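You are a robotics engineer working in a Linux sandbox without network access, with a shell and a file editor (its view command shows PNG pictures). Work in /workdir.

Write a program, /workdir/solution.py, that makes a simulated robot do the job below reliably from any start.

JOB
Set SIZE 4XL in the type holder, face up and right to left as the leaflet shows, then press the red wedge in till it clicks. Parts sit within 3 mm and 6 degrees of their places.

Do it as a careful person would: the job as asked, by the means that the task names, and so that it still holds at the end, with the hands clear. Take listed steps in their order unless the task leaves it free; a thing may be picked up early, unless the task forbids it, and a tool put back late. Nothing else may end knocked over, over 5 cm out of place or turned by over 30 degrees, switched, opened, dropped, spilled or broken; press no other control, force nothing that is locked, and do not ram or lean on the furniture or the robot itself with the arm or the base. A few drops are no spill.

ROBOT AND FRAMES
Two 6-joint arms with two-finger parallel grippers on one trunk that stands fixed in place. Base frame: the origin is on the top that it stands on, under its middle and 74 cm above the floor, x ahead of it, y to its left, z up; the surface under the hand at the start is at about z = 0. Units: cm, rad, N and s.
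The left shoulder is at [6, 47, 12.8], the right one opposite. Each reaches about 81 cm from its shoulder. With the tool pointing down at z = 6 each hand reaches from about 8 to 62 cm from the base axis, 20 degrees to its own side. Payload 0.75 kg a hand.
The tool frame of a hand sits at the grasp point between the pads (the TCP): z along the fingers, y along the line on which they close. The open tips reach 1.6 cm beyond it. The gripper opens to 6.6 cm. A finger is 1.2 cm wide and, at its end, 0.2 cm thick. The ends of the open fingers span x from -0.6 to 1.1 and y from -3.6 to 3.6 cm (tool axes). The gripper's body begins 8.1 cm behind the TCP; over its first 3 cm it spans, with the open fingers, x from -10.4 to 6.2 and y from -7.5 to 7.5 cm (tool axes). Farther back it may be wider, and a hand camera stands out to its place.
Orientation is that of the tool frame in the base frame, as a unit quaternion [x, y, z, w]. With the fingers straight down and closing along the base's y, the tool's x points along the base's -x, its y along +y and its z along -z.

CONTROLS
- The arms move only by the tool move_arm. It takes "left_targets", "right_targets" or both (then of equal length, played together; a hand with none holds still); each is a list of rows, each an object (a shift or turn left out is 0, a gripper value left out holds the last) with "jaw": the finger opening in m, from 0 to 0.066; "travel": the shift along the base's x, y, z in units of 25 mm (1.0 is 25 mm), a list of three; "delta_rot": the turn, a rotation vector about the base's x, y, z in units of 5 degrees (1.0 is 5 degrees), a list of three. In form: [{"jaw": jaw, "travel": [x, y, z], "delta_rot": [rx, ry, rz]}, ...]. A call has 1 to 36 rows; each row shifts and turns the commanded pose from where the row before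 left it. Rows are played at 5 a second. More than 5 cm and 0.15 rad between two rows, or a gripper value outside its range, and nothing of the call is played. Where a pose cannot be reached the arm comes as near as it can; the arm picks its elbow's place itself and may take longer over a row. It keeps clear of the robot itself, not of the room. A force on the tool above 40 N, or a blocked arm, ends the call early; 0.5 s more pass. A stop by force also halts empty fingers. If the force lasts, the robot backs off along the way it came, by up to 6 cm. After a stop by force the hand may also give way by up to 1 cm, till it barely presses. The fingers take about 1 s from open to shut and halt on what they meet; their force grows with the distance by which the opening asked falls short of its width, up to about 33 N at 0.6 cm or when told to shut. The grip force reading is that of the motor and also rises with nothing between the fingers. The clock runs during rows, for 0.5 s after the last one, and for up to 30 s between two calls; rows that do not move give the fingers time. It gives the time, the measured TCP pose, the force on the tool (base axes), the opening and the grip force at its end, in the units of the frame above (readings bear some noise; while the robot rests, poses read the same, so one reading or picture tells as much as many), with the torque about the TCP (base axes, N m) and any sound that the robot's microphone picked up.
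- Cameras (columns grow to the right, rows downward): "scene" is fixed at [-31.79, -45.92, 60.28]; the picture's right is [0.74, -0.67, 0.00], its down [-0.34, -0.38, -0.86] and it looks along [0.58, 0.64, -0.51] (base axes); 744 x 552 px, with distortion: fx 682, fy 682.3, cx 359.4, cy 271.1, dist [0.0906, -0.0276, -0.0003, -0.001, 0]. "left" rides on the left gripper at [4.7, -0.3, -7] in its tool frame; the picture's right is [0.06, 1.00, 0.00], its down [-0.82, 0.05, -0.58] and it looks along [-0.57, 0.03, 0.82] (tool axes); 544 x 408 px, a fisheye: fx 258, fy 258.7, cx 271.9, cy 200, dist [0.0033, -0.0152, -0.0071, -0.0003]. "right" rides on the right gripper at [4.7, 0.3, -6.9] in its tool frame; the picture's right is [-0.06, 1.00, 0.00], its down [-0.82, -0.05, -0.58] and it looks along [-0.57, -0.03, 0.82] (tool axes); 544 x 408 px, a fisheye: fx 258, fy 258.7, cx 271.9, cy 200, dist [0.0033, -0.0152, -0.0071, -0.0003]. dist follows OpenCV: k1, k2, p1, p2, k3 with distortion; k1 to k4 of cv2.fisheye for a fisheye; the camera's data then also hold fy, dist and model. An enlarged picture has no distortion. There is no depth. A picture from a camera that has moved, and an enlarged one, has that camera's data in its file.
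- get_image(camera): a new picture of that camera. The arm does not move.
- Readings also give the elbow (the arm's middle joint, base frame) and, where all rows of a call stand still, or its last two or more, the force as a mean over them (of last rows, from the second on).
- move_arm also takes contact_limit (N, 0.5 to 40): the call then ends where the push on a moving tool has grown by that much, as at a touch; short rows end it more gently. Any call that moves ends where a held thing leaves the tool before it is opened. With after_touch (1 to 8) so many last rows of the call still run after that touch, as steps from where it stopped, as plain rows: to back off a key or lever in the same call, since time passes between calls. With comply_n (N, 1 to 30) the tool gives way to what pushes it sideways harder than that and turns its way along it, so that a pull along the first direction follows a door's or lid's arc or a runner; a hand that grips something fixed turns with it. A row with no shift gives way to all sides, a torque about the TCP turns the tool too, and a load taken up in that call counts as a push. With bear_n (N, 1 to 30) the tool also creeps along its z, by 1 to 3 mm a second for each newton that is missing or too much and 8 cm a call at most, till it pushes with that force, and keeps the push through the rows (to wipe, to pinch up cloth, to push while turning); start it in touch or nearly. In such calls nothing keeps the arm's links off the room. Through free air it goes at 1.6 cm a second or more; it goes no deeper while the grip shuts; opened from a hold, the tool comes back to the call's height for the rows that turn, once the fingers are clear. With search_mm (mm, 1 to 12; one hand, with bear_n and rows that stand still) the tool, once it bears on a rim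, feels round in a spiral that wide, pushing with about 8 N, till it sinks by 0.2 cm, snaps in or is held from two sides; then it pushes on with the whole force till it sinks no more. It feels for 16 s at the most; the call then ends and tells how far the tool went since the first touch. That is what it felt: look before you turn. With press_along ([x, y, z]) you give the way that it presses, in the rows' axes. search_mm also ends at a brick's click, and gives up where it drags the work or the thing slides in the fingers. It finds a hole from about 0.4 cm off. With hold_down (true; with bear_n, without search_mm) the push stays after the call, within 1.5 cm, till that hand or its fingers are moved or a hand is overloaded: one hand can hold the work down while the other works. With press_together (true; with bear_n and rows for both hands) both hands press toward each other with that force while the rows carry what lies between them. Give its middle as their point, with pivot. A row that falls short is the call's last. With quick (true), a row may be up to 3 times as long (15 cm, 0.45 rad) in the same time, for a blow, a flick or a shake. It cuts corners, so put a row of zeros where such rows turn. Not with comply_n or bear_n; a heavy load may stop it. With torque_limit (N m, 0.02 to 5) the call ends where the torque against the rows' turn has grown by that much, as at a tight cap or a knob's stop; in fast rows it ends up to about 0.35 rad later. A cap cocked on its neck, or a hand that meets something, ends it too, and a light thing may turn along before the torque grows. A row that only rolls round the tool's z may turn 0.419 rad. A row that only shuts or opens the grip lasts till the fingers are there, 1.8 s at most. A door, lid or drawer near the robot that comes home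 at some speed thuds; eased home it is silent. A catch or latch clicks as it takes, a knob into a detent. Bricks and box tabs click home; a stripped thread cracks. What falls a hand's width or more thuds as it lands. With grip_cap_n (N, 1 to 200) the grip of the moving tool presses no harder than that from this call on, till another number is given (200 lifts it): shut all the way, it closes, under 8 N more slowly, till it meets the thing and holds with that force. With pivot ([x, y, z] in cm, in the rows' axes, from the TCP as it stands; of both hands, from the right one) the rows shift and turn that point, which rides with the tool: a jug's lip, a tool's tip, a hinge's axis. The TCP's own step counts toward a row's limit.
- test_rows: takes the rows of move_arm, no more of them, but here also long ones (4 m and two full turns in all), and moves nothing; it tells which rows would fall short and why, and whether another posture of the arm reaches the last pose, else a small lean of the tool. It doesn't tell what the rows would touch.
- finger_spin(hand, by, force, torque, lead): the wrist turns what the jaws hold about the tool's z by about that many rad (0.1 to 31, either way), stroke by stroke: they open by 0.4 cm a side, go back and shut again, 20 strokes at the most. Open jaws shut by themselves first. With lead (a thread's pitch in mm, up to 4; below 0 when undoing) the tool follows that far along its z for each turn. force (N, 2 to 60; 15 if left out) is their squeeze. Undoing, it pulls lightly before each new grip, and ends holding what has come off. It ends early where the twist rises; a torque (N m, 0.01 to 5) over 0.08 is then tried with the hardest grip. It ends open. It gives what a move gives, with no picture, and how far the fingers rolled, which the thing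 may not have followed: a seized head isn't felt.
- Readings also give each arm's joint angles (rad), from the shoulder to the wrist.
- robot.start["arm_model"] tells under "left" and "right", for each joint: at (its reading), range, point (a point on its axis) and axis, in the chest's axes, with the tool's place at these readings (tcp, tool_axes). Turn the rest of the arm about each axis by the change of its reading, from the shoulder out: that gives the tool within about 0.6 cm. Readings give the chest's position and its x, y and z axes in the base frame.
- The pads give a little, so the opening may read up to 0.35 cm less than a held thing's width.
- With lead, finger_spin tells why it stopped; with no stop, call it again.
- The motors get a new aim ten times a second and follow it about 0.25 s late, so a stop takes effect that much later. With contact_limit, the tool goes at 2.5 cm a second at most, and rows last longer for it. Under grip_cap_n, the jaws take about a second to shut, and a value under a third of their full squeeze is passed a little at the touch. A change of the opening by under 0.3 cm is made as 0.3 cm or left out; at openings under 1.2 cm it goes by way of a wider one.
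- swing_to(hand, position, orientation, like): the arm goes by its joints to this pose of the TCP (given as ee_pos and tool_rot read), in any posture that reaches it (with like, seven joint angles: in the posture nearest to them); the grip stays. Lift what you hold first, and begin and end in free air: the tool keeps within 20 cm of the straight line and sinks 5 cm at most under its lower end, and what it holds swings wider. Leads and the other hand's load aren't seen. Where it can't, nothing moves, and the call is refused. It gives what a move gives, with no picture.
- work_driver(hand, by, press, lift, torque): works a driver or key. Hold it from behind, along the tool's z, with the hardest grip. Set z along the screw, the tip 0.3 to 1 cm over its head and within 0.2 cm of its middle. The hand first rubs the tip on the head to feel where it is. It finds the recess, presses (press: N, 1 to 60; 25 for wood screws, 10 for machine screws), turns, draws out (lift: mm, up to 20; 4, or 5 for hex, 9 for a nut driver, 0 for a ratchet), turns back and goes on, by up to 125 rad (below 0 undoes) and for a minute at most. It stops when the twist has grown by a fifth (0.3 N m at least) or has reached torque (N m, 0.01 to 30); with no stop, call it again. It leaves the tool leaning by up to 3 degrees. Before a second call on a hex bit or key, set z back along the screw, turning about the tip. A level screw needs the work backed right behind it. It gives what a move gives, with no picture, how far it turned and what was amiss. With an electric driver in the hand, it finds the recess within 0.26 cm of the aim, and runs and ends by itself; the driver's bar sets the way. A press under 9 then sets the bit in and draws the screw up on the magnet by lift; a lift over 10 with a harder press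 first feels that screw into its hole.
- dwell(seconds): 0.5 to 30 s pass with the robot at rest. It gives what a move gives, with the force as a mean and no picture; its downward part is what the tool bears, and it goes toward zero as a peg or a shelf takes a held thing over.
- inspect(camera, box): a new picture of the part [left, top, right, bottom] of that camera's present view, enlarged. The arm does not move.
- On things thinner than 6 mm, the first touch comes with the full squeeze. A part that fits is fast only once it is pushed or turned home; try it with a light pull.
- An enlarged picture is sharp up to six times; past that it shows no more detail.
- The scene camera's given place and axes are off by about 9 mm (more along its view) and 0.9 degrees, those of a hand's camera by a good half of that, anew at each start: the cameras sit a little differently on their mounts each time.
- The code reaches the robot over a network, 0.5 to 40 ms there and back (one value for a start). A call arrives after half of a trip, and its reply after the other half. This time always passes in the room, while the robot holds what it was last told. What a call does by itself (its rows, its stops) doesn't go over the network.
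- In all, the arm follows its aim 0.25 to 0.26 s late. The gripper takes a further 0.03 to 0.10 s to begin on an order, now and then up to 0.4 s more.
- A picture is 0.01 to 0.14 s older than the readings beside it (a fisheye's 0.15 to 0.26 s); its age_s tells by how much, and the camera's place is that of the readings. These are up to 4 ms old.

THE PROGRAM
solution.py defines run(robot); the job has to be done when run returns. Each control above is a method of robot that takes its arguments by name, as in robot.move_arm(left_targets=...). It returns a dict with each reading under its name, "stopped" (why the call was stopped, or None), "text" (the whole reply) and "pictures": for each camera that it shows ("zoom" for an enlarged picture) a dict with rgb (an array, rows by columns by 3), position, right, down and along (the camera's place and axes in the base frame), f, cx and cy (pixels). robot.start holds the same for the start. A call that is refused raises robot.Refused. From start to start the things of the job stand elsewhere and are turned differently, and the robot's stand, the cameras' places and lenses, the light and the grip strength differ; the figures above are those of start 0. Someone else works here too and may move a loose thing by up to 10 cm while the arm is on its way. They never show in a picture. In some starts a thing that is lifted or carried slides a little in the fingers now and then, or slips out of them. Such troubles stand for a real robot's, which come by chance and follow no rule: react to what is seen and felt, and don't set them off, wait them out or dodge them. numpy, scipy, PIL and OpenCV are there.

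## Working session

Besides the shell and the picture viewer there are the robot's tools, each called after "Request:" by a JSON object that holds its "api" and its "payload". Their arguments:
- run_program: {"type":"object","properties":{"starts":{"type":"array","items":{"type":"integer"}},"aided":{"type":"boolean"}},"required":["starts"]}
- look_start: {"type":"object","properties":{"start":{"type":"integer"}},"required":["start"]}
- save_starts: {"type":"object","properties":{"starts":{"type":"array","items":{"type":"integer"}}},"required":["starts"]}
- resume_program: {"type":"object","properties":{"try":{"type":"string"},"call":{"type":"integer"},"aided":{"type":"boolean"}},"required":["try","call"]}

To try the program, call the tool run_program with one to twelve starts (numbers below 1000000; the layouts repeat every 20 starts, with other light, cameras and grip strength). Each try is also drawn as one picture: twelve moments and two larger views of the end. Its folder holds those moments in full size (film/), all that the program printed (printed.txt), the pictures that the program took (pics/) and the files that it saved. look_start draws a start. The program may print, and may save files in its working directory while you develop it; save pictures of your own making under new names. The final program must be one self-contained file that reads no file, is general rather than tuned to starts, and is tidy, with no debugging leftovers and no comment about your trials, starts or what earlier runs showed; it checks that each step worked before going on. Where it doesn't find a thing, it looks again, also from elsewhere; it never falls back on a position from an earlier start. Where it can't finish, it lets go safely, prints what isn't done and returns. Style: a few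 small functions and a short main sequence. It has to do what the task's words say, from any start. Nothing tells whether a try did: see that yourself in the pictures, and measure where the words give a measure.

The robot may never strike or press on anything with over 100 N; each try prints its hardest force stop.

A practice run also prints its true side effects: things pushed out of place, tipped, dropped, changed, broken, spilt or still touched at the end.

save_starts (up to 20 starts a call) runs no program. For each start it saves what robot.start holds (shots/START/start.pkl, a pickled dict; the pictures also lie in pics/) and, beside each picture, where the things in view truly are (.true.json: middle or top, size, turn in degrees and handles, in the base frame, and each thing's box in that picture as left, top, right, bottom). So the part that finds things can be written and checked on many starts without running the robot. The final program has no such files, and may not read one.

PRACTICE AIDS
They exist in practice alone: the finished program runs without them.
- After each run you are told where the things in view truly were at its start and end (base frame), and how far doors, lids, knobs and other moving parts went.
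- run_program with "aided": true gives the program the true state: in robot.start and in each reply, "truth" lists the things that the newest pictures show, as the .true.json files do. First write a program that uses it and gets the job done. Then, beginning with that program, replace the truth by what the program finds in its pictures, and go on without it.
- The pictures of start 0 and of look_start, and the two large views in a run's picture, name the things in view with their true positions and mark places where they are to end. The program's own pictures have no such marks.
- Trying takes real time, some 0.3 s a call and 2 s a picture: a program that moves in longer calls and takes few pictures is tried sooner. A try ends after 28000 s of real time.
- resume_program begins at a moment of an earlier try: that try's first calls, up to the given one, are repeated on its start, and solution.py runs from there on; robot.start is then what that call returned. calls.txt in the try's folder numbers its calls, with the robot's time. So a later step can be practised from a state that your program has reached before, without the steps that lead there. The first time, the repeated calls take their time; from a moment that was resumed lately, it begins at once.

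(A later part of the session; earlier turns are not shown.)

```bash
cd /workdir; wc -l src/*.py dev/*.py; cat src/00* src/10_geo.py src/20_hand.py
```

```text
    72 src/10_geo.py
   186 src/20_hand.py
   143 src/30_view.py
   140 src/40_parts.py
   180 src/45_spot.py
   242 src/50_plan.py
   267 src/60_work.py
    33 dev/ba1.py
    41 dev/base.py
    44 dev/debug.py
    33 dev/exp1.py
    17 dev/exp2.py
    26 dev/exp3.py
    26 dev/exp4.py
    18 dev/exp5.py
    58 dev/exp6.py
    21 dev/exp7.py
    38 dev/exp8.py
    18 dev/exp9.py
    44 dev/fing1.py
    70 dev/gl1.py
    43 dev/gl2.py
    43 dev/hold1.py
    36 dev/hold2.py
    27 dev/kin.py
    26 dev/lib.py
     3 dev/ls.py
    10 dev/mont.py
     7 dev/ov.py
     7 dev/shot.py
     8 dev/show.py
     3 dev/t1.py
    14 dev/tab.py
    58 dev/vis.py
  2002 total
"""Sets SIZE 4XL in the type holder and locks it with the red wedge.

Lengths are in cm, angles in rad unless named otherwise; poses are 4 x 4 matrices.
A part's frame sits at the middle of its foot: x is the letter's up, y runs along
the row, z is up. The holder's frame sits on the table under its middle.
The arms read their pose well only relative to nearby poses, so every fine move
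is planned from a picture that the same hand has just taken.
"""
import collections
import contextlib
import functools
import itertools
import re

import cv2
import numpy as np
from scipy.spatial.transform import Rotation


# ---------------------------------------------------------------- geometry

def pose(place=(0, 0, 0), turn=(0, 0, 0)):
    """Pose from a place and a rotation vector or matrix."""
    turn = np.array(turn, float)
    result = np.eye(4)
    result[:3, :3] = turn if turn.ndim == 2 else cv2.Rodrigues(turn)[0]
    result[:3, 3] = place
    return result


def turned(x=0, y=0, z=0):
    """Pure rotation from a rotation vector in degrees."""
    return pose(turn=np.radians([x, y, z]))


def inverse(frame):
    return pose(-frame[:3, :3].T @ frame[:3, 3], frame[:3, :3].T)


def carry(frame, points):
    return np.asarray(points, float) @ frame[:3, :3].T + frame[:3, 3]


def offset(start, end):
    """Shift and rotation vector, in the base's axes, that lead from one pose to another."""
    turn = cv2.Rodrigues(end[:3, :3] @ start[:3, :3].T)[0]
    return np.r_[end[:3, 3] - start[:3, 3], turn.ravel()]


def raised(frame, height):
    return pose((0, 0, height)) @ frame


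def tilt(frame):
    """The angle between a frame's z and the vertical, in degrees."""
    return np.degrees(np.arccos(np.clip(frame[2, 2], -1, 1)))


def levelled(frame):
    """A pose with its most upright axis made vertical, unless that leans too far for a thing that rests flat."""
    steepest = np.argmax(np.abs(frame[2, :3]))
    turn = np.cross(frame[:3, steepest], (0, 0, np.sign(frame[2, steepest])))
    return frame if np.linalg.norm(turn) > 0.17 else pose(frame[:3, 3], pose(turn=turn)[:3, :3] @ frame[:3, :3])


def unit(vectors):
    return vectors / np.linalg.norm(vectors, axis=-1, keepdims=True)


class Trouble(Exception):
    """A step did not work."""


# ---------------------------------------------------------------- the arms

JOINTS = [0, 1, 3, 4, 5, 6]
FRICTION_PLAY = np.array([3, 13, 5, 1, 4, 2]) / 1000    # how far a joint trails its aim
BACK_OFF = np.array([12, 28, 24, 20, 22, 16]) / 1000    # enough to unstick each joint
STILL = {"travel": [0, 0, 0]}
DOWN = turned(y=180)


def camera_pose(picture):
    axes = Rotation.from_matrix(np.transpose([picture["right"], picture["down"], picture["along"]]))
    return pose(picture["position"], axes.as_matrix())


class Arm:
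    """The geometry of one arm."""

    def __init__(self, model, chest, sign):
        self.sign = sign
        self.zero = np.array(model["at"])[JOINTS]
        self.limits = np.array(model["range"])[JOINTS]
        self.pivots = np.array(model["point"])[JOINTS] + chest
        self.axes = unit(np.array(model["axis"])[JOINTS])
        self.zero_tool = pose(model["tcp"] + chest, np.transpose(model["tool_axes"]))

    def forward(self, joints):
        """Tool pose and Jacobian."""
        frame, axes, pivots = np.eye(4), [], []
        for axis, pivot, angle in zip(self.axes, self.pivots, joints - self.zero):
            axes.append(frame[:3, :3] @ axis)
            pivots.append(carry(frame, pivot))
            turn = cv2.Rodrigues(axis * angle)[0]
            frame = frame @ pose(pivot - turn @ pivot, turn)
        frame = frame @ self.zero_tool
        return frame, np.c_[np.cross(axes, frame[:3, 3] - np.array(pivots)), axes].T

    def solve(self, tool, joints):
        """The joint angles nearest to the given ones that give a tool pose, or come closest."""
        for _ in range(25):
            frame, jacobian = self.forward(joints)
            error = offset(frame, tool)
            if np.abs(error).max() < 1e-4:
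                break
            step = np.linalg.solve(jacobian.T @ jacobian + 1e-6 * np.eye(6), jacobian.T @ error)
            joints = joints + step / max(1, np.abs(step).max() / 0.5)
        return joints

    def posture(self, tool, spare=1):
        """Elbow-up joint angles for a tool pose, or None if it is out of reach, with room to spare."""
        wrist = carry(tool, (0, 0, -20)) - self.pivots[1]
        if not 17 + 3 * spare < np.linalg.norm(wrist) < 60.3 - 1.6 * spare:
            return None
        bearing = np.arctan2(wrist[1], wrist[0])
        roll = (np.arctan2(-tool[0, 1], tool[1, 1]) - bearing + np.pi) % (2 * np.pi) - np.pi
        joints = self.solve(tool, np.array([-self.sign * bearing, 0.2, 1.3, 0, 1.6, self.sign * roll]))
        joints[5] = (joints[5] + np.pi) % (2 * np.pi) - np.pi
        inside = np.minimum(joints - self.limits[:, 0], self.limits[:, 1] - joints).min() > 0.02 + 0.18 * spare
        reached = np.abs(offset(self.forward(joints)[0], tool)).max() < 0.01
        return joints if inside and reached and abs(joints[3]) < 1.5 - 0.2 * spare else None


class Hand:
    """A gripper with its camera and arm. tool is its reading, corrected by the tilt that the camera has seen."""

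    def __init__(self, robot, side):
        self.robot, self.side = robot, side
        self.sign = 1 if side == "left" else -1
        self.arm = Arm(robot.start["arm_model"][side], np.array(robot.start["chest position"]), self.sign)
        self.play = np.zeros(6)
        self.skew = np.eye(3)      # from the orientation as read to the true one
        self.mount = np.eye(4)     # correction of the camera's place, in the tool frame
        self.held = None           # pose of the part that it holds, in the tool frame
        self.clicked = False
        self.read(robot.start)
        self.fisheye = robot.start["pictures"][side]
        self.lens = inverse(self.reading) @ camera_pose(self.fisheye)

    def read(self, reply):
        self.reply = reply
        self.reading = pose(reply[self.side + "_ee_pos"],
                            Rotation.from_quat(reply[self.side + "_tool_rot"]).as_matrix())
        self.width = reply[self.side + "_width"]
        self.clicked |= bool(re.search("heard:.*(snap|click)", reply.get("text", "")))
        self.joints = self.arm.solve(self.reading, np.array(reply[self.side + "_joint angles"])[JOINTS])

    @property
    def tool(self):
        return pose(self.reading[:3, 3], self.skew @ self.reading[:3, :3])

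    def as_read(self, tool):
        return pose(tool[:3, 3], self.skew.T @ tool[:3, :3])

    def level(self, frame):
        """Learn the tilt from a thing that has just been seen resting flat on some side. Returns its pose anew."""
        relative = inverse(self.tool) @ frame
        self.skew = levelled(frame)[:3, :3] @ frame[:3, :3].T @ self.skew
        return self.tool @ relative

    def play_rows(self, rows, **options):
        self.read(self.robot.move_arm(**{self.side + "_targets": rows}, **options))
        if self.reply["stopped"] or options:
            self.play = np.zeros(6)
        if self.reply["stopped"] and "search_mm" not in options:
            raise Trouble(self.reply["stopped"])

    def follow(self, path):
        """Play a list of joint angles, with each joint's aim led by its friction."""
        joints = self.joints
        aim, rows = self.arm.forward(joints + self.play)[0], []
        for goal in path:
            self.play = np.clip(self.play + 4 * (goal - joints), -FRICTION_PLAY, FRICTION_PLAY)
            joints, last, aim = goal, aim, self.arm.forward(goal + self.play)[0]
            step = offset(last, aim)
            parts = int(max(np.linalg.norm(step[:3]) / 4.5, np.linalg.norm(step[3:]) / 0.14)) + 1
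            rows += parts * [{"travel": list(step[:3] / 2.5 / parts), "delta_rot": list(np.degrees(step[3:]) / 5 / parts)}]
        rows.append(STILL)
        for first in range(0, len(rows), 36):
            self.play_rows(rows[first:first + 36])

    def move(self, tool, pace=2.5):
        """Move the TCP along a straight line, by about pace per row."""
        tool = self.as_read(tool)
        near = np.linalg.norm(offset(self.reading, tool) / [10, 10, 10, .3, .3, .3]) < 1
        goal = self.arm.solve(tool, self.joints) if near else self.arm.posture(tool, spare=0)
        if goal is None:
            raise Trouble("a pose is out of reach")
        shift = tool[:3, 3] - self.reading[:3, 3]
        count = int(max(np.linalg.norm(shift) / pace, np.abs(goal - self.joints)[3:].sum() / 0.1)) + 1
        path = []
        for share in np.arange(1, count + 1) / count:
            joints = self.joints + share * (goal - self.joints)
            turn = self.arm.forward(joints)[0][:3, :3]
            path.append(self.arm.solve(pose(self.reading[:3, 3] + share * shift, turn), joints))
        self.follow(path)

    def shift(self, by, pace=2.5):
        self.move(pose(by) @ self.tool, pace)

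    def settle(self, tool, within, tries=8):
        """Come to rest within the given distances (tool axes) of a pose in free air.

        Joints stick, so each try backs all of them off and comes in the same way,
        from above, with the aim corrected by the last miss.
        """
        jacobian = self.arm.forward(self.joints)[1]
        up = np.sign(np.linalg.solve(jacobian, [0, 0, 1, 0, 0, 0]))
        against = -np.sign(jacobian[:2, 0] @ jacobian[:2, 3])
        back = BACK_OFF * [1, up[1], up[2], against, up[4], 1]
        for attempt in range(tries):
            miss = offset(self.reading, self.as_read(tool))
            miss[3:] *= np.abs(miss[3:]) > 0.008
            if attempt and (np.abs(miss[:3] @ tool[:3, :3]) < within).all() and np.abs(miss[3:]).max() < 0.02:
                return
            miss *= 1 if attempt < 2 else 0.75
            aim = pose(self.reading[:3, 3] + miss[:3], pose(turn=miss[3:])[:3, :3] @ self.reading[:3, :3])
            goal = self.arm.solve(aim, self.joints)
            self.follow([(self.joints + goal + back) / 2] + [goal + back * share for share in (1, 1, .75, .5, .25, 0)])

    def jaw(self, width):
        self.play_rows([{"jaw": width / 100}, STILL])

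    def bear_down(self, force):
        """Creep down till the tool bears on something with about that force."""
        for _ in range(4):
            height = self.reading[2, 3]
            self.play_rows([STILL] * 13, bear_n=force, press_along=[0, 0, -1])
            if height - self.reading[2, 3] < 0.25:
                return

    def feel_for_hole(self):
        self.play_rows([STILL] * 10, bear_n=5, press_along=[0, 0, -1], search_mm=4)

    def picture(self, point, radius):
        """An enlarged view of a ball round a point."""
        camera = self.tool @ self.mount @ self.lens
        x, y, z = carry(inverse(camera), point)
        aside, f = np.hypot(x, y) + 1e-9, self.fisheye["f"]
        half = np.clip(f * np.arctan2(radius, np.hypot(aside, z)), 40, 170)
        middle = f * np.arctan2(aside, z) * np.array([x, y]) / aside + [self.fisheye["cx"], self.fisheye["cy"]]
        middle = np.clip(middle, half, np.array(self.fisheye["rgb"].shape[1::-1]) - half)
        reply = self.robot.inspect(camera=self.side, box=[int(edge) for edge in (*middle - half, *middle + half)])
        view = View(reply["pictures"]["zoom"], camera)
        for side in (1, -1):
            view.hide(carry(self.tool, finger_corners(side, self.width, 5)))
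        return viewcat: 'src/00*': No such file or directory
```

```bash
cd /workdir; cat src/30_view.py src/40_parts.py
```

```text
# ---------------------------------------------------------------- pictures

Match = collections.namedtuple("Match", "frame share merit")    # share: of the edges that agree with the picture


class View:
    """An enlarged picture with its camera, and a mask of what is hidden in it."""

    def __init__(self, picture, camera):
        self.rgb, self.f = picture["rgb"], picture["f"]
        self.centre = np.array([picture["cx"], picture["cy"]])
        self.camera, self.eye = camera, camera[:3, 3]
        self.logs = cv2.GaussianBlur(np.log(self.rgb.astype(np.float32) + 20), (0, 0), 0.8)
        self.shown = np.ones(self.rgb.shape[:2], np.float32)

    def pixels(self, points):
        local = (points - self.eye) @ self.camera[:3, :3]
        return local[..., :2] / np.maximum(local[..., 2:], 0.5) * self.f + self.centre

    def hide(self, corners):
        """Mask what a convex body covers."""
        hull = cv2.convexHull(self.pixels(corners).astype(np.int32))
        cv2.fillConvexPoly(self.shown, hull, 0)
        cv2.polylines(self.shown, [hull], True, 0, 7)

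    def shows(self, points):
        return sample(self.shown, self.pixels(points)[None])[0] > 0.99


def sample(image, pixels):
    return cv2.remap(image, pixels.astype(np.float32), None, cv2.INTER_LINEAR)


def along_lines(lines, gap):
    """Points on straight edges, each with its edge's direction, as an n x 2 x 3 array."""
    edges = []
    for start, end in np.array(lines, float):
        count = max(3, int(np.linalg.norm(end - start) / gap))
        edges += [(start + share * (end - start), unit(end - start)) for share in np.linspace(0, 1, count + 2)[1:-1]]
    return np.array(edges)


def cross_sections(view, frame, edges, span):
    """For each edge point: its pixel, its normal, the contrast along that normal and whether it shows."""
    points = carry(frame, edges[:, 0])
    pixels = view.pixels(points)
    tangents = unit(view.pixels(carry(frame, edges[:, 0] + 0.01 * edges[:, 1])) - pixels)
    normals = tangents[:, ::-1] * [1, -1]
    line = pixels[:, None] + normals[:, None] * np.arange(-span - 1, span + 2)[:, None]
    colours = sum(sample(view.logs, line + tangents[:, None] * aside) for aside in (-3, -1.5, 0, 1.5, 3)) / 5
    contrast = np.linalg.norm(colours[:, 2:] - colours[:, :-2], axis=2)
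    usable = sample(view.shown, line) > 0.99
    return pixels, normals, contrast * (usable[:, 2:] & usable[:, :-2]), usable[:, span + 1]


def nearest_edges(view, frame, edges, span):
    """The picture's edge next to each edge point: its pixel, its normal and a weight."""
    pixels, normals, contrast, shown = cross_sections(view, frame, edges, span + 1)
    before, here, after = contrast[:, :-2], contrast[:, 1:-1], contrast[:, 2:]
    peaks = here * (here >= before) * (here >= after) * (before * after > 0)
    steps = np.arange(-span, span + 1)
    best = np.argmax(np.minimum(peaks, 0.25) * np.exp(-(steps / span) ** 2), axis=1)
    low, peak, high = (values[np.arange(len(best)), best] for values in (before, peaks, after))
    distance = steps[best] + np.clip(0.5 * (low - high) / np.minimum(low - 2 * peak + high, -1e-6), -0.5, 0.5)
    return pixels + normals * distance[:, None], normals, np.clip((peak - 0.03) / 0.12, 0, 1) * shown, shown


def fit(view, frame, edges, doubt, spans=(8, 6, 4, 3, 2)):
    """Refine a pose so that its edges lie on the picture's.

    doubt is how far the pose may be off, along and about its own axes.
    """
    change, stiffness = np.zeros(6), np.diag(4 / np.square(doubt))
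    for span in spans:
        found, normals, weights, shown = nearest_edges(view, frame @ pose(change[:3], change[3:]), edges, span)

        def misses(trial):
            points = carry(frame @ pose(trial[:3], trial[3:]), edges[:, 0])
            return ((view.pixels(points) - found) * normals).sum(axis=1)

        for _ in range(3):
            miss = misses(change)
            slopes = np.array([(misses(change + 1e-4 * step) - miss) / 1e-4 for step in np.eye(6)])
            weighted = slopes * weights / (1 + (miss / (0.3 * span)) ** 2)
            change = change - np.linalg.solve(weighted @ slopes.T + stiffness, weighted @ miss + stiffness @ change)
    agree, count = weights @ (np.abs(misses(change)) < 1.2), max(shown.sum(), len(edges) / 4)
    return Match(frame @ pose(change[:3], change[3:]), agree / count, agree - count / 2)


def slide(view, frame, edges, reach):
    """Shift a pose across the view, by up to reach, to where its edges meet most contrast."""
    pixel = np.median((carry(frame, edges[:, 0]) - view.eye) @ view.camera[:3, 2]) / view.f
    steps = int(np.clip(reach / pixel / 2, 0, 60))
    _, normals, contrast, _ = cross_sections(view, frame, edges, 3 * steps + 1)
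    contrast = cv2.dilate(np.minimum(contrast, 0.2), np.ones((1, 3)))
    shifts = 2 * (np.mgrid[-steps:steps + 1, -steps:steps + 1]).reshape(2, -1).T
    scores = contrast[np.arange(len(edges)), np.rint(shifts @ normals.T).astype(int) + 3 * steps + 1].mean(axis=1)
    return pose(view.camera[:3, :2] @ shifts[np.argmax(scores)] * pixel) @ frame, scores.max()


def register(view, guesses, outline, doubt, reach):
    """The best fit from several poses that are up to reach off. outline gives the edges seen from an eye."""
    def edges(frame):
        return outline(carry(inverse(frame), view.eye))

    slid = sorted((slide(view, guess, edges(guess), reach) for guess in guesses), key=lambda result: -result[1])
    return max((fit(view, frame, edges(frame), doubt) for frame, _ in slid[:6]), key=lambda match: match.share)


def in_depth(view, frame, point, reach, step):
    """Copies of a pose, moved by up to reach along the line of sight to one of its points."""
    sight, count = unit(carry(frame, point) - view.eye), int(reach / step)
    return [pose(sight * step * index) @ frame for index in range(-count, count + 1)]


# ---------------------------------------------------------------- the fingers

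TIP = 1.6    # from the TCP to the fingertips


def finger_corners(side, width, length):
    """Corners of the last part of a finger in the tool frame: four at the tip, four farther back."""
    inner = width / 2 - 0.01
    tip = np.array([(0.5, inner, TIP), (-0.5, inner, TIP), (0.5, inner + 0.155, TIP), (-0.5, inner + 0.155, TIP)])
    flare = np.array([(0.194, 0.092, -1), (-0.335, 0.092, -1), (0.194, 0.459, -1), (-0.335, 0.459, -1)])
    return np.r_[tip, tip + length * flare] * [1, side, 1]


def calibrate(hand):
    """Find from the fingertips where the hand's camera really sits."""
    hand.jaw(4)
    hand.mount = np.eye(4)
    view = hand.picture(carry(hand.tool, (0, 0, TIP)), 3.2)
    view.shown[:] = 1
    view.logs = np.minimum(view.logs, np.percentile(view.logs, 3, axis=(0, 1)).astype(np.float32) + 0.7)
    fingers = [finger_corners(side, hand.width, 1.5) for side in (1, -1)]
    edges = along_lines([finger[pair] for finger in fingers for pair in ([0, 1], [0, 2], [1, 5], [2, 6])], 0.08)
    match = register(view, in_depth(view, hand.tool, (0, 0, TIP), 2.5, 0.15), lambda eye: edges,
                     [1, 1, 1, .005, .005, .005], 1.5)
    hand.mount = inverse(match.frame) @ hand.tool
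    return match.share


# ---------------------------------------------------------------- the parts and the holder

ROW = ["S", "I", "Z", "E", "blank", "4", "X", "L", "wedge"]    # from the holder's right end
WIDTH = {"S": 1.22, "I": 0.8, "Z": 1.18, "E": 1.11, "blank": 0.94, "4": 1.31, "X": 1.37, "L": 1.1,
         "wedge": 1.8, "T": 1.43, "M": 1.6}
DEPTH, FACE, STROKE = 1.8, 2.3, 0.118
SHOULDER = {name: 2.08 for name in WIDTH} | {"blank": 2.0, "wedge": 2.35}
GLYPHS = {    # middle lines of the strokes, as (y, x)
    "S": [[(.37, .42), (.27, .54), (.02, .61), (-.22, .55), (-.32, .42), (-.28, .23), (-.15, .07), (.22, -.06),
           (.37, -.3), (.29, -.5), (0, -.57), (-.29, -.52), (-.39, -.37)]],
    "I": [[(0, -.575), (0, .575)]],
    "Z": [[(-.365, .58), (.365, .58), (-.365, -.58), (.365, -.58)]],
    "E": [[(.33, .58), (-.335, .58), (-.335, -.58), (.33, -.58)], [(-.335, .02), (.225, .02)]],
    "4": [[(.215, -.575), (.215, .575), (-.415, -.255), (.435, -.255)]],
    "X": [[(-.46, -.575), (.46, .575)], [(-.46, .575), (.46, -.575)]],
    "L": [[(-.315, .58), (-.315, -.58), (.345, -.58)]],
    "T": [[(-.485, .575), (.485, .575)], [(0, .575), (0, -.58)]],
    "M": [[(-.57, -.58), (-.57, .58), (0, -.24), (.57, .58), (.57, -.58)]],
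}
EITHER_WAY = ("I", "Z", "X", "blank", "wedge")    # the same after half a turn
RESTS = [np.eye(4), turned(x=90), turned(x=-90), turned(y=90), turned(y=-90), turned(x=180)]
FLOOR, RIM, SLOT_END = 4.6, 5.4, 5.61
KNOB = 4.05    # height of the wedge


def seat(name):
    """A part's place in the holder's frame."""
    before = sum(WIDTH[part] + 0.02 for part in ROW[:ROW.index(name)]) + (0.15 if name == "wedge" else 0.02)
    return pose((0, before + WIDTH[name] / 2 - SLOT_END, FLOOR))


def box(low, high):
    return np.array(list(itertools.product(*zip(low, high))), float)


def corners(name):
    """Corners of a box round a part."""
    height = {"blank": SHOULDER["blank"], "wedge": KNOB}.get(name, FACE)
    return box((-DEPTH / 2, -WIDTH[name] / 2, 0), (DEPTH / 2, WIDTH[name] / 2, height))


def half_height(name, frame):
    """Half the height of a part's body as it stands or lies."""
    return np.abs(frame[2, :3]) @ (DEPTH, WIDTH[name], SHOULDER[name]) / 2


def middle(name):
    return np.array([0, 0, SHOULDER[name] / 2])


def swivelled(name, frame, **turn):
    """A part's pose after a turn about its middle."""
    return frame @ pose(middle(name)) @ turned(**turn) @ pose(-middle(name))


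def circle(radius, height):
    angles = np.linspace(0, 2 * np.pi, 25)
    return np.c_[radius * np.cos(angles), radius * np.sin(angles), np.full(25, height)]


@functools.cache
def glyph_picture(name):
    """A type's face at 200 pixels a cm, with x down the rows and y along the columns."""
    picture = np.zeros((400, 400), np.uint8)
    for stroke in GLYPHS[name]:
        cv2.polylines(picture, [np.rint(np.array(stroke) * 200 + 200).astype(np.int32)], False, 1, int(STROKE * 400))
    return picture


@functools.cache
def glyph_edges(name):
    edges = []
    for contour in cv2.findContours(glyph_picture(name), cv2.RETR_LIST, cv2.CHAIN_APPROX_NONE)[0]:
        points = np.c_[(contour[:, 0, ::-1] - 200) / 200, np.full(len(contour), FACE)]
        edges.append(np.stack([points, unit(np.roll(points, -6, 0) - np.roll(points, 6, 0))], axis=1)[::16])
    return np.concatenate(edges)


def behind(eye, points, low, high):
    """Which points a box hides from an eye."""
    with np.errstate(divide="ignore"):
        near, far = np.sort([(low - eye) / (points - eye), (high - eye) / (points - eye)], axis=0)
    return (near.max(axis=1) < np.minimum(far.min(axis=1), 0.99)) & (far.min(axis=1) > 0)


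def part_outline(name, eye):
    """The edges of a part that show from an eye in its frame."""
    half, top = WIDTH[name] / 2, SHOULDER[name]
    right = [(0.79, 0), (half, 0.6), (half, top)] if name == "wedge" else [(half, 0), (half, top)]
    section = np.array([(0, y, z) for y, z in right] + [(0, -y, z) for y, z in right[::-1]])
    following = np.roll(section, -1, axis=0)
    facing = (unit(np.cross(following - section, (1, 0, 0))) * unit(eye - section)).sum(axis=1)
    ends, lines = np.array([(DEPTH / 2, 0, 0), (-DEPTH / 2, 0, 0)]), []
    sight = unit(eye - (0, 0, FACE))
    face_shows = name in GLYPHS and sight[2] > 0.2
    for index, (start, end) in enumerate(zip(section, following)):
        candidates = [(start + ends, facing[index], facing[index - 1])]
        candidates += [([start + side, end + side], facing[index], unit(side) @ unit(eye - side)) for side in ends]
        for line, first, second in candidates:
            under_glyph = face_shows and line[0][2] == line[1][2] == top and min(first, second) < -0.12
            if max(first, second) > 0.05 and not under_glyph:
                lines.append(line)
    if name in GLYPHS and abs(sight[2]) <= 0.2:    # the raised letter, seen edge on
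        across = np.array([0.6, 0, 0] if abs(sight[1]) > abs(sight[0]) else [0, half - 0.25, 0])
        outermost = (0, 0, FACE) - np.sign(sight[2]) * np.sign(sight) * (across == 0) * (0.6, half - 0.3, 0)
        lines.append([outermost - across, outermost + across])
    edges = along_lines(lines, 0.12)
    if face_shows:
        edges = np.r_[edges, glyph_edges(name)]
    if name == "wedge":
        edges = edges[~behind(eye, edges[:, 0], (-.72, -.72, 2.85), (.72, .72, KNOB))]
        rings = circle(0.62, KNOB), circle(0.77, KNOB - 0.15)
        edges = np.r_[edges, along_lines([ring[k:k + 2] for ring in rings for k in range(24)], 1)[::3]]
    return edges


def holder_outline(eye, row=()):
    """The edges of the holder and of the letters in it that show from an eye in its frame."""
    def lengthwise(x, start, end, z):
        return [((side * x, start, z), (side * x, end, z)) for side in (1, -1)]

    def across(y, start, end, z):
        return [((side * start, y, z), (side * end, y, z)) for side in (1, -1)]

    edges = np.r_[
        along_lines(lengthwise(1.728, -6.5, 6.5, RIM) + lengthwise(1.022, -6.5, 5.6, RIM)
                    + lengthwise(0.942, 5.75, 6.55, RIM + .02) + lengthwise(3.44, -7, 7, .82)
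                    + lengthwise(1.19, 7.7, 9.7, .54) + lengthwise(1.19, -9.7, -7.7, .54), 0.25),
        along_lines(across(-6.6, 0, 1.6, RIM) + across(6.6, 0, 1.6, RIM) + across(-5.69, 0, .9, RIM)
                    + across(5.696, 0, .9, RIM + .02) + across(7.52, 1.5, 3.1, .82) + across(-7.52, 1.5, 3.1, .82)
                    + across(9.77, 0, 1.1, .54) + across(-9.77, 0, 1.1, .54), 0.1)]
    edges = edges[~behind(eye, edges[:, 0], (-1.65, -6.55, 3.6), (1.65, 6.55, RIM - .05))]
    for name, place in zip(ROW, row):
        body = carry(place, corners(name) * (1.08, 1.08, 0.93))
        edges = edges[~behind(eye, edges[:, 0], body.min(axis=0), body.max(axis=0))]
    letters = [glyph_edges(name)[::2] @ place[:3, :3].T + (place[:3, 3], (0, 0, 0))
               for name, place in zip(ROW, row) if name in GLYPHS]
    return np.concatenate([edges] + letters)
```

```bash
cd /workdir; cat src/45_spot.py src/50_plan.py
```

```text
# ---------------------------------------------------------------- spotting things in a picture

Blob = collections.namedtuple("Blob", "frame length breadth filled")    # x runs along its length
LOOSE = (1, 1, 1, .06, .06, .1)    # how far a thing may be off a rough pose


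class TopView:
    """A picture redrawn on a level plane, as greenness, warmth and brightness relative to the table."""
    SCALE = 20    # pixels a cm

    def __init__(self, view, height):
        self.view = view
        sight = view.camera[:3, :3] @ unit(np.r_[np.array(view.shown.shape[::-1]) / 2 - view.centre, view.f])
        distance = (height - view.eye[2]) / min(sight[2], -0.2)
        half = int(min(distance * 400 / view.f, 18) * self.SCALE)
        self.origin = view.eye + sight * distance - np.array([half, half, 0]) / self.SCALE
        pixels = view.pixels(self.place(np.dstack(np.mgrid[:2 * half, :2 * half][::-1])))
        red, green, blue = cv2.split(cv2.GaussianBlur(view.logs, (0, 0), 0.3 * view.f / distance / self.SCALE))
        tints = np.dstack([green - (red + blue) / 2, red - blue, (red + green + blue) / 3])
        table = tints[(tints[..., 0] > 0.1) & (tints[..., 1] < 0.45)]
        tints -= np.median(table, axis=0) if len(table) > 5000 else (0.15, 0.1, 4.6)
        self.green, self.warm, self.bright = cv2.split(sample(tints, pixels))
        self.shown = sample(view.shown, pixels) > 0.99

    def place(self, pixels):
        return self.origin + np.insert(np.array(pixels, float), 2, 0, axis=-1) / self.SCALE

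    def mask(self, colour):
        if colour == "stroke":
            disc = cv2.getStructuringElement(cv2.MORPH_ELLIPSE, (13, 13))
            return (cv2.morphologyEx(self.bright, cv2.MORPH_TOPHAT, disc) > 0.4) & (self.green > -0.25)
        return {"table": (np.abs(self.green) < 0.075) & (np.abs(self.warm) < 0.3),
                "grey": (self.green < -0.08) & (self.green > -0.24) & (self.warm < 0.22) & (self.bright > -0.35),
                "red": (self.green < -0.3) & (self.warm > 0.3),
                "brass": (self.green > -0.03) & (self.warm > 0.55)}[colour]

    def blobs(self, colour):
        mask = cv2.morphologyEx((self.mask(colour) & self.shown).astype(np.uint8), cv2.MORPH_OPEN, np.ones((3, 3)))
        if colour in ("stroke", "red"):
            mask = cv2.morphologyEx(mask, cv2.MORPH_CLOSE, np.ones((3, 3) if colour == "stroke" else (25, 25)))
        for contour in cv2.findContours(mask, cv2.RETR_LIST, cv2.CHAIN_APPROX_NONE)[0]:
            centre, size, angle = cv2.minAreaRect(contour)
            if min(size) > 1 and cv2.contourArea(contour, True) < 0:
                yield Blob(pose(self.place(centre)) @ turned(z=angle + 90 * (size[1] > size[0])),
                           (max(size) + 1) / self.SCALE, (min(size) + 1) / self.SCALE,
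                           cv2.contourArea(contour) / np.prod(size))


def colour_of(name):
    return {"blank": "grey", "wedge": "red"}.get(name, "brass")


def match_glyphs(view, faces):
    """For each letter, the best score and the part's pose among rough poses of a face's middle."""
    grid = np.dstack([*(np.mgrid[:40, :40] - 19.5) / 16, np.zeros((40, 40))])
    sharpness = view.f / np.linalg.norm(faces[0][:3, 3] - view.eye) / 16
    yellow = cv2.GaussianBlur(view.rgb @ np.float32([0.5, 0.5, -0.3]), (0, 0), 0.4 * sharpness)
    patches = sample(yellow, view.pixels(np.concatenate([carry(face, grid) for face in faces])))
    for name in GLYPHS:
        margin = int(16 - 8 * WIDTH[name])
        template = cv2.resize(glyph_picture(name).astype(np.float32), (32, 32), interpolation=cv2.INTER_AREA)
        template = cv2.GaussianBlur(template, (3, 3), 0.6)[2:-2, margin:-margin]
        scores = cv2.matchTemplate(patches[:, margin:-margin], template, cv2.TM_CCOEFF_NORMED)
        scores[np.arange(len(scores)) % 40 > 12] = 0
        _, score, _, (column, row) = cv2.minMaxLoc(scores)
        yield score, name, faces[row // 40] @ pose(((row % 40 - 6) / 16, (column - 4) / 16, -FACE))


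def spot_letters(top):
    """Name and rough pose of each standing letter."""
    for blob in top.blobs("stroke"):
        if 1.0 < blob.length < 2.2:
            step = 0.07 * np.linalg.norm(blob.frame[:3, 3] - top.view.eye)
            faces = [face @ turned(z=yaw) for face in in_depth(top.view, blob.frame, (0, 0, 0), 2.5 * step, step)
                     for yaw in range(0, 360, 8)]
            score, name, frame = max(match_glyphs(top.view, faces), key=lambda result: result[0])
            if score > 0.8:
                yield name, frame


def spot_blocks(top, colour, letters):
    """Patches of a colour that have a part's size and don't belong to a standing letter."""
    faces = [top.view.pixels(carry(frame, middle(name))) for name, frame in letters]
    for blob in top.blobs(colour):
        cm = top.view.f / np.linalg.norm(blob.frame[:3, 3] - top.view.eye)
        taken = any(np.linalg.norm(face - top.view.pixels(blob.frame[:3, 3])) < 1.3 * cm for face in faces)
        shaped = blob.filled > 0.7 or colour == "red"
        if 1.3 < blob.length < 4.2 and 0.55 < blob.breadth < 3.2 and shaped and not taken:
            yield blob


def oddness(colour, blob):
    """How unlike a part's upper side a patch is."""
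    sides = {"grey": [(1.85, 1), (2, 1.8)], "red": [(2.3, 2)], "brass": [(2.1, 1.8), (2.1, 1.2)]}[colour]
    return min(np.hypot(blob.length - length, blob.breadth - breadth) for length, breadth in sides) \
        + (0 if colour == "red" else 3 * (1 - blob.filled))


def fit_part(view, name, guesses, reach, doubt=LOOSE):
    return register(view, guesses, functools.partial(part_outline, name), doubt, reach)


def refit_part(view, name, frame, reach, doubt=LOOSE):
    """The match of a part that is up to reach off a pose."""
    return fit_part(view, name, in_depth(view, frame, middle(name), reach, 0.35), reach, doubt)


def widths(view, plane):
    """How wide a red or brass part is at each 0.01 cm of its height, drawn on the y-z plane of a pose."""
    z, y = np.mgrid[-100:330, -125:125] / 100
    warmth = sample(view.logs[..., 0] - view.logs[..., 2], view.pixels(carry(plane, np.dstack([0 * y, y, z]))))
    return (warmth > 0.55 * np.median(warmth[180:260, 95:155]) + 0.45 * np.percentile(warmth, 20)).sum(axis=1) / 100


def orient(view, name, part):
    """A part's pose, the right way round among those in which its body fills the same space."""
    x, y, _ = carry(inverse(part), view.eye)
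    facing = swivelled(name, part, z=90 * round(np.degrees(np.arctan2(y, x)) / 90))
    if name == "wedge" and tilt(part) < 30:    # it tapers toward the foot on two of its sides
        profile = widths(view, facing @ pose((DEPTH / 2, 0, 0)))
        foot = min(np.argmax(profile > 1), 300)
        return facing if profile[foot + 80] - profile[foot + 15] > 0.13 else facing @ turned(z=90)
    if name in GLYPHS and 30 < tilt(part) < 150:    # the raised letter is narrower than the foot
        profile = widths(view, facing)
        ends = np.flatnonzero(profile > 0.15)
        upended = len(ends) > 100 and profile[ends[5:17]].mean() < profile[ends[-17:-5]].mean()
        return swivelled(name, part, x=180) if upended else part
    turns = [0] + [180] * (name not in EITHER_WAY) + [90] * (name == "wedge")
    matches = [fit_part(view, name, [swivelled(name, part, z=turn)], 0.1) for turn in turns]
    return max(matches, key=lambda match: match.merit).frame


def fit_block(view, name, blob):
    """The best match of a part, standing or toppled, to a patch of its colour."""
    matches = []
    for rest in RESTS:
        lying = pose((0, 0, -half_height(name, rest))) @ rest @ pose(-middle(name))
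        guesses = [top @ turned(z=yaw) @ lying for top in in_depth(view, blob.frame, (0, 0, 0), 2.4, 0.8)
                   for yaw in range(0, 360, 10 if name == "wedge" else 90)]
        matches.append(fit_part(view, name, guesses, 0.9 if name == "wedge" else 0.4, (1, 1, 1, .15, .15, .15)))
        if name not in GLYPHS and matches[0].share > {"blank": 0.85, "wedge": 0.65}[name]:
            break
    return max(matches, key=lambda match: match.share + 0.05 * (match is matches[0]))


def recognise(view, name, height):
    """The pose of a part in a close picture, or None."""
    top = TopView(view, height)
    letters = list(spot_letters(top))
    frames = [frame for letter, frame in letters if letter == name]
    frames = frames or [fit_block(view, name, blob).frame for blob in spot_blocks(top, colour_of(name), letters)]
    matches = [refit_part(view, name, frame, 0.75) for frame in frames]
    best = max(matches, key=lambda match: match.share, default=None)
    return best.frame if best and best.share > 0.62 else None


def spot_holder(top):
    """Matches of the holder, found by the red patch at its left end."""
    for blob in top.blobs("red"):
        if 1.4 < blob.length < 3 and 0.5 < blob.breadth < 1.5:
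            guesses = [patch @ turned(z=yaw + side) @ pose((0, -6.14, -RIM)) for side in (0, 180) for yaw in (-4, 0, 4)
                       for patch in in_depth(top.view, pose(-3 * unit(blob.frame[:3, 3] - top.view.eye)) @ blob.frame,
                                             (0, 0, 0), 2.4, 0.8)]
            yield register(top.view, guesses, holder_outline, LOOSE, 0.5)


def spot_set_part(view, holder, name):
    """A part's pose in the holder's frame if it stands in the slot, at its seat or a little short of it."""
    def outline(eye):
        edges = part_outline(name, eye)
        return edges[edges[:, 0, 2] > SHOULDER[name] + (0.01 if name in GLYPHS else -0.01)]

    guesses = [holder @ pose((x, y, 0)) @ seat(name) for x in (-0.1, 0, 0.1) for y in np.arange(-0.3, 0.7, 0.1)]
    match = register(view, guesses, outline, (.2, .3, .15, .02, .02, .05), 0)
    place = inverse(holder) @ match.frame
    miss = offset(seat(name), place) - (0, 0.2, 0, 0, 0, 0)
    print(f' {name} {match.share:.2f}', offset(seat(name), place)[:3], end='')  # DEBUG
    clear = match.share > (0.8 if name in GLYPHS else 0.6)
    return place if clear and (np.abs(miss) < (.25, .6, .35, .1, .1, .15)).all() else None

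# ---------------------------------------------------------------- the bench: looking and getting about

BODY = np.array([(x, side * y, z) for side in (1, -1) for x, y, z in (
    (3, 7.5, -8.1), (-3, 7.5, -8.1), (6.2, 3, -8.1), (-6, 3, -8.5), (-10.4, 3, -9.5), (-10.4, 0, -9.5), (5.7, 0, -7))])
FINGERS = np.concatenate([finger_corners(side, 2.7, length)[4:] for side in (1, -1) for length in (4, 6)])
CRUISE = 14.5    # a height of the TCP at which a held part passes over everything
CELLS = [(26, 5), (25, -15), (42, -17), (42, -34), (25, -34), (9, -30), (9, -15), (12, 0),
         (42, 0), (42, 17), (25, 20), (42, 34), (25, 34), (9, 30), (9, 16)]
Lead = collections.namedtuple("Lead", "kind point oddness")


def cruising(tool):
    return raised(tool, max(0, CRUISE - tool[2, 3]))


def reaches(hand, tool, spare=1):
    return all(hand.arm.posture(hand.as_read(frame), spare) is not None for frame in (cruising(tool), tool))


class Bench:
    """The two hands and what they have seen of the table."""
    CORNER = np.array([-15, -60])    # of the map, whose cells are 1 cm wide

    def __init__(self, robot):
        self.hands = [Hand(robot, "right"), Hand(robot, "left")]
        self.holder = None
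        self.row = []    # the poses of the parts that are set, in the holder's frame
        self.leads = []
        self.bare = np.zeros((80, 120), np.uint8)
        self.gaps = np.zeros((80, 120))    # how far the table is bare round each cell

    def cells(self, points):
        return tuple(np.clip(np.rint(points[..., :2] - self.CORNER).astype(int), 0, (79, 119)).T)

    def room(self, tool, at_holder=False):
        """How far the gripper keeps off the table, the things on it and the robot."""
        points = carry(tool, BODY if at_holder else np.r_[BODY, FINGERS])
        x, y, z = points.T
        margins = [z - np.where(self.gaps[self.cells(points)] > 1.5, 1.2, 3.8),
                   np.hypot(x + 0.4 * np.maximum(z - 9, 0), y) - np.where(z < 12, 6, 4.5),    # the mast
                   np.maximum(np.hypot(x - 6, np.abs(y) - 47) - 8, z - 18)]                   # the shoulders
        if self.holder is not None:
            local = carry(inverse(self.holder), points)
            margins += [(np.abs(local) - (2, 6.9, 7.3)).max(axis=1),
                        np.maximum(14 + 0.6 * z - local[:, 0], z - 28)]                       # the leaflet
        return np.min(margins)

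    def other(self, hand):
        return self.hands[hand is self.hands[0]]

    def park(self, hand):
        spot = pose((22, 33 * hand.sign, 24)) @ DOWN
        if np.linalg.norm(offset(hand.tool, spot)[:3]) > 4:
            hand.move(cruising(hand.tool))
            hand.move(pose((max(0, 16 - hand.tool[0, 3]), 3 * hand.sign, 0)) @ hand.tool)
            hand.move(spot)

    def travel(self, hand, tool):
        """Go up, across and down to a pose, in front of the mast and with the other hand out of the way."""
        self.park(self.other(hand))
        start, end = cruising(hand.tool), cruising(tool)
        if np.linalg.norm(offset(start, end) / [5, 5, 50, .4, .4, .4]) > 1:
            ahead = [pose((max(0, 16 - frame[0, 3]), 0, 0)) @ frame for frame in (start, end)]
            for stop in [start, *ahead, end]:
                far = np.linalg.norm(offset(hand.tool, stop) / [1, 1, 1, .1, .1, .1]) > 2
                if far and hand.arm.posture(hand.as_read(stop), 0) is not None:
                    hand.move(stop)
        hand.move(tool)

    def viewpoint(self, hand, point, distance):
        """The handiest tool pose from which the camera looks down on a point, or None."""
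        options = []
        for lean, yaw in itertools.product((0, 15, -15, 28), range(-180, 180, 30)):
            sight = pose(point) @ turned(z=yaw) @ turned(y=-lean) @ DOWN @ turned(y=-12)
            tool = sight @ pose((0, 0, -distance)) @ turned(y=12) @ pose(-hand.lens[:3, 3])
            if self.room(tool) > 1 and reaches(hand, tool):
                roll = hand.arm.posture(hand.as_read(tool))[5]
                options.append((abs(lean) / 5 + abs(roll - hand.joints[5]), tool))
        return min(options, key=lambda option: option[0])[1] if options else None

    def look(self, point, distance, radius, hands=None):
        """Take a picture of a point from above, with the first or the nearer hand that can. Returns hand and view."""
        for hand in hands or sorted(self.hands, key=lambda hand: -hand.sign * point[1]):
            tool = self.viewpoint(hand, point, distance)
            if tool is not None:
                self.travel(hand, tool)
                return hand, hand.picture(point, radius)
        return None, None

    def survey(self, cell, hands=None):
        """Look over a stretch of the table and note what it shows. Returns the new leads."""
        hand, view = self.look((cell[0], cell[1], 2), 30, 13.5, hands)
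        if view is None:
            return []
        top = TopView(view, 2.3)
        if self.holder is None:
            match = max(spot_holder(top), key=lambda match: match.share, default=None)
            self.holder = hand.level(match.frame) if match and match.share > 0.7 else None
        self.chart(view)
        letters = list(spot_letters(top))
        leads = [Lead(name, carry(frame, (0, 0, FACE)), 0) for name, frame in letters]
        leads += [Lead(colour, blob.frame[:3, 3], 0.1 + oddness(colour, blob))
                  for colour in ("grey", "red", "brass") for blob in spot_blocks(top, colour, letters)]
        self.leads += leads
        return leads

    def chart(self, view):
        """Note where a picture shows bare table."""
        ground = TopView(view, 0)
        grid = np.dstack(np.mgrid[:80, :120]) + self.CORNER
        pixels = (grid - ground.origin[:2]) * ground.SCALE
        shown, bare = (sample(cv2.blur(mask.astype(np.float32), (20, 20)), pixels)
                       for mask in (ground.shown, ground.mask("table")))
        self.bare[shown > 0.99] = bare[shown > 0.99] > 0.7
        self.gaps = cv2.distanceTransform(self.bare, cv2.DIST_L2, 5)

    def printed(self, lead):
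        """Whether a lead lies on the label or the leaflet, or is off the bench."""
        x, y, _ = carry(inverse(self.holder), lead.point)
        on_label = lead.kind in GLYPHS and lead.point[2] < 1.5 and abs(x - 10.5) < 4 and abs(y) < 8
        return on_label or x > 19 or abs(lead.point[1]) > 44

    def find(self, name):
        """Follow up the leads to a part, then search the table anew. Returns the hand that sees it and its pose."""
        known = [lead.point for lead in self.leads if lead.kind == name] or [(25, 0, 0)]
        cells = sorted(CELLS, key=lambda cell: np.hypot(*np.subtract(cell, known[-1][:2])))
        rounds = itertools.chain([self.leads[::-1]], map(self.survey, [known[-1]] + cells + cells[::-1]))
        for count, leads in enumerate(rounds):
            tried = []
            for lead in sorted(leads, key=lambda lead: lead.oddness):
                fresh = all(np.linalg.norm((lead.point - point)[:2]) > 3 for point in tried)
                likely = lead.kind in (name, colour_of(name)) and lead.oddness < (1.2 if count <= len(cells) else 3)
                if likely and fresh and not self.printed(lead) and len(tried) < 4:
                    tried.append(lead.point)
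                    hand, part = self.examine(name, lead.point)
                    if part is not None:
                        return hand, part
        raise Trouble("it is nowhere to be seen")

    def examine(self, name, point, hands=None):
        """Look closely for a part round a point. Returns the hand that looked and the part's pose or None."""
        point = np.array([point[0], point[1], 6.7 if self.over_holder(point) else 2.3])
        hand, view = self.look(point, 18, 6, hands)
        part = view and recognise(view, name, point[2])
        if part is not None:
            self.note(name, part)
        return hand, part

    def over_holder(self, point):
        return (np.abs(carry(inverse(self.holder), point)[:2]) < (2, 6.9)).all()

    def note(self, name, part):
        self.leads = [lead for lead in self.leads if lead.kind != name] + [Lead(name, carry(part, middle(name)), -1)]


# ---------------------------------------------------------------- choosing grips

Grip = collections.namedtuple("Grip", "hand held steps effort")    # held: the part's pose in the tool frame
BITE = 0.7    # how far the fingertips reach down a part's sides


def holds(name, part):
    """The ways to hold a part as it stands or lies, each with the tool's lean and a measure of awkwardness."""
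    for across, angle, flip in itertools.product((0, 90), range(-180, 180, 10), (1, -1)):
        turn = turned(z=across) @ turned(x=angle) @ turned(z=90 * flip) @ DOWN
        lean = tilt(part @ turn @ DOWN)
        if abs((part @ turn)[2, 1]) > 0.5 or lean > (36 if tilt(part) < 30 else 57):
            continue
        if tilt(part) < 30:    # the fingers must not overhang the side that will meet the row
            flare = np.tan(np.radians(angle) + np.arctan(0.194 if flip > 0 else 0.335))
            overhang = 0.5 / np.cos(np.radians(angle)) + BITE * flare - WIDTH[name] / 2
            free = across or name == ROW[0]
            tip = (0, 0 if free else np.clip(overhang, 0, WIDTH[name] / 2), SHOULDER[name] - BITE)
        else:
            half = half_height(name, part)
            tip = middle(name) + part[2, :3] * max(half - BITE, 0.25 + 0.5 * np.sin(np.radians(lean)) - half)
        yield inverse(pose(tip) @ turn @ pose((0, 0, -TIP))), lean / 30 + 0.2 * ((part @ turn)[2, 0] > 0.1) + across / 300


def rests(name, held):
    """The ways in which a held part can be put on the table, most upright first, as poses over the origin."""
    for rest in RESTS:
        part = pose((0, 0, half_height(name, rest))) @ rest @ pose(-middle(name))
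        if carry(part @ inverse(held), BODY)[:, 2].min() > 1.2:
            yield part


def steps_left(bench, hand, name, held, spare=1):
    """0 if a part can be set from this hold, else how many times at least it has to be put down."""
    tool = inverse(held)
    lean = np.degrees(np.arctan2(tool[1, 2], -tool[2, 2]))    # toward the row's start
    seated = bench.holder @ seat(name) @ tool
    slack = 12 * (1 - spare)
    if abs(tool[0, 1]) > 0.95 and -31 - slack < lean < (31 if name == ROW[0] else 21) + slack:
        if bench.room(seated, at_holder=True) > -slack / 10 and reaches(hand, seated, spare):
            return 0
    return 1 + min((round(tilt(part) / 90) for part in rests(name, held)), default=3)


def grips(bench, name, part, hands, spare=1):
    """The ways to hold a part, best first, whether or not they can be reached where it is."""
    options = []
    for hand, (held, effort) in itertools.product(hands, holds(name, part)):
        steps = steps_left(bench, hand, name, held, spare)
        inward = held[0, 1] * seat(name)[1, 3] < 0    # the camera would not be over the slot's nearer end
        options.append(Grip(hand, held, steps, effort + inward * (0.5 if name == "wedge" else 0.15)))
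    return sorted(options, key=lambda grip: (grip.steps, grip.effort))


def choose_grip(bench, name, part, hands):
    def cost(grip):
        return 5 * grip.steps + grip.effort + 12 * max(0, -bench.room(part @ inverse(grip.held), in_slot))

    in_slot = bench.over_holder(part[:3, 3])
    for grip in sorted(grips(bench, name, part, hands), key=cost):
        if reaches(grip.hand, part @ inverse(grip.held)):
            return grip
    raise Trouble("it is out of reach")


def choose_rest(bench, hand, name, steps):
    """A pose on bare table for the held part, from which it can be taken in a better grip."""
    spots = [np.array([x, y, 0]) for x in range(6, 46, 2) for y in range(-38, 40, 2)]
    spots = [spot for spot in spots if bench.gaps[bench.cells(spot)] > 4]
    spots.sort(key=lambda spot: np.linalg.norm(spot[:2] - hand.tool[:2, 3]) - 4 * min(bench.gaps[bench.cells(spot)], 8))
    fallback = None
    for spare in (1.8, 1.1):
        for rest in rests(name, hand.held):
            better = [grip for grip in grips(bench, name, rest, bench.hands, spare) if grip.steps < steps][:12]
            for spot, yaw in itertools.product(spots, range(0, 360, 20)):
                part = pose(spot) @ turned(z=yaw) @ rest
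                ways = [(grip.hand, part @ inverse(grip.held)) for grip in better]
                tool = part @ inverse(hand.held)
                if fallback is None and bench.room(tool) > 0 and reaches(hand, tool):
                    fallback = part
                if any(reaches(other, way, spare) and bench.room(way) > 0 for other, way in ways) \
                        and bench.room(tool) > 0 and reaches(hand, tool):
                    return part
    if fallback is None:
        raise Trouble("there is no room to put it down")
    return fallback
```

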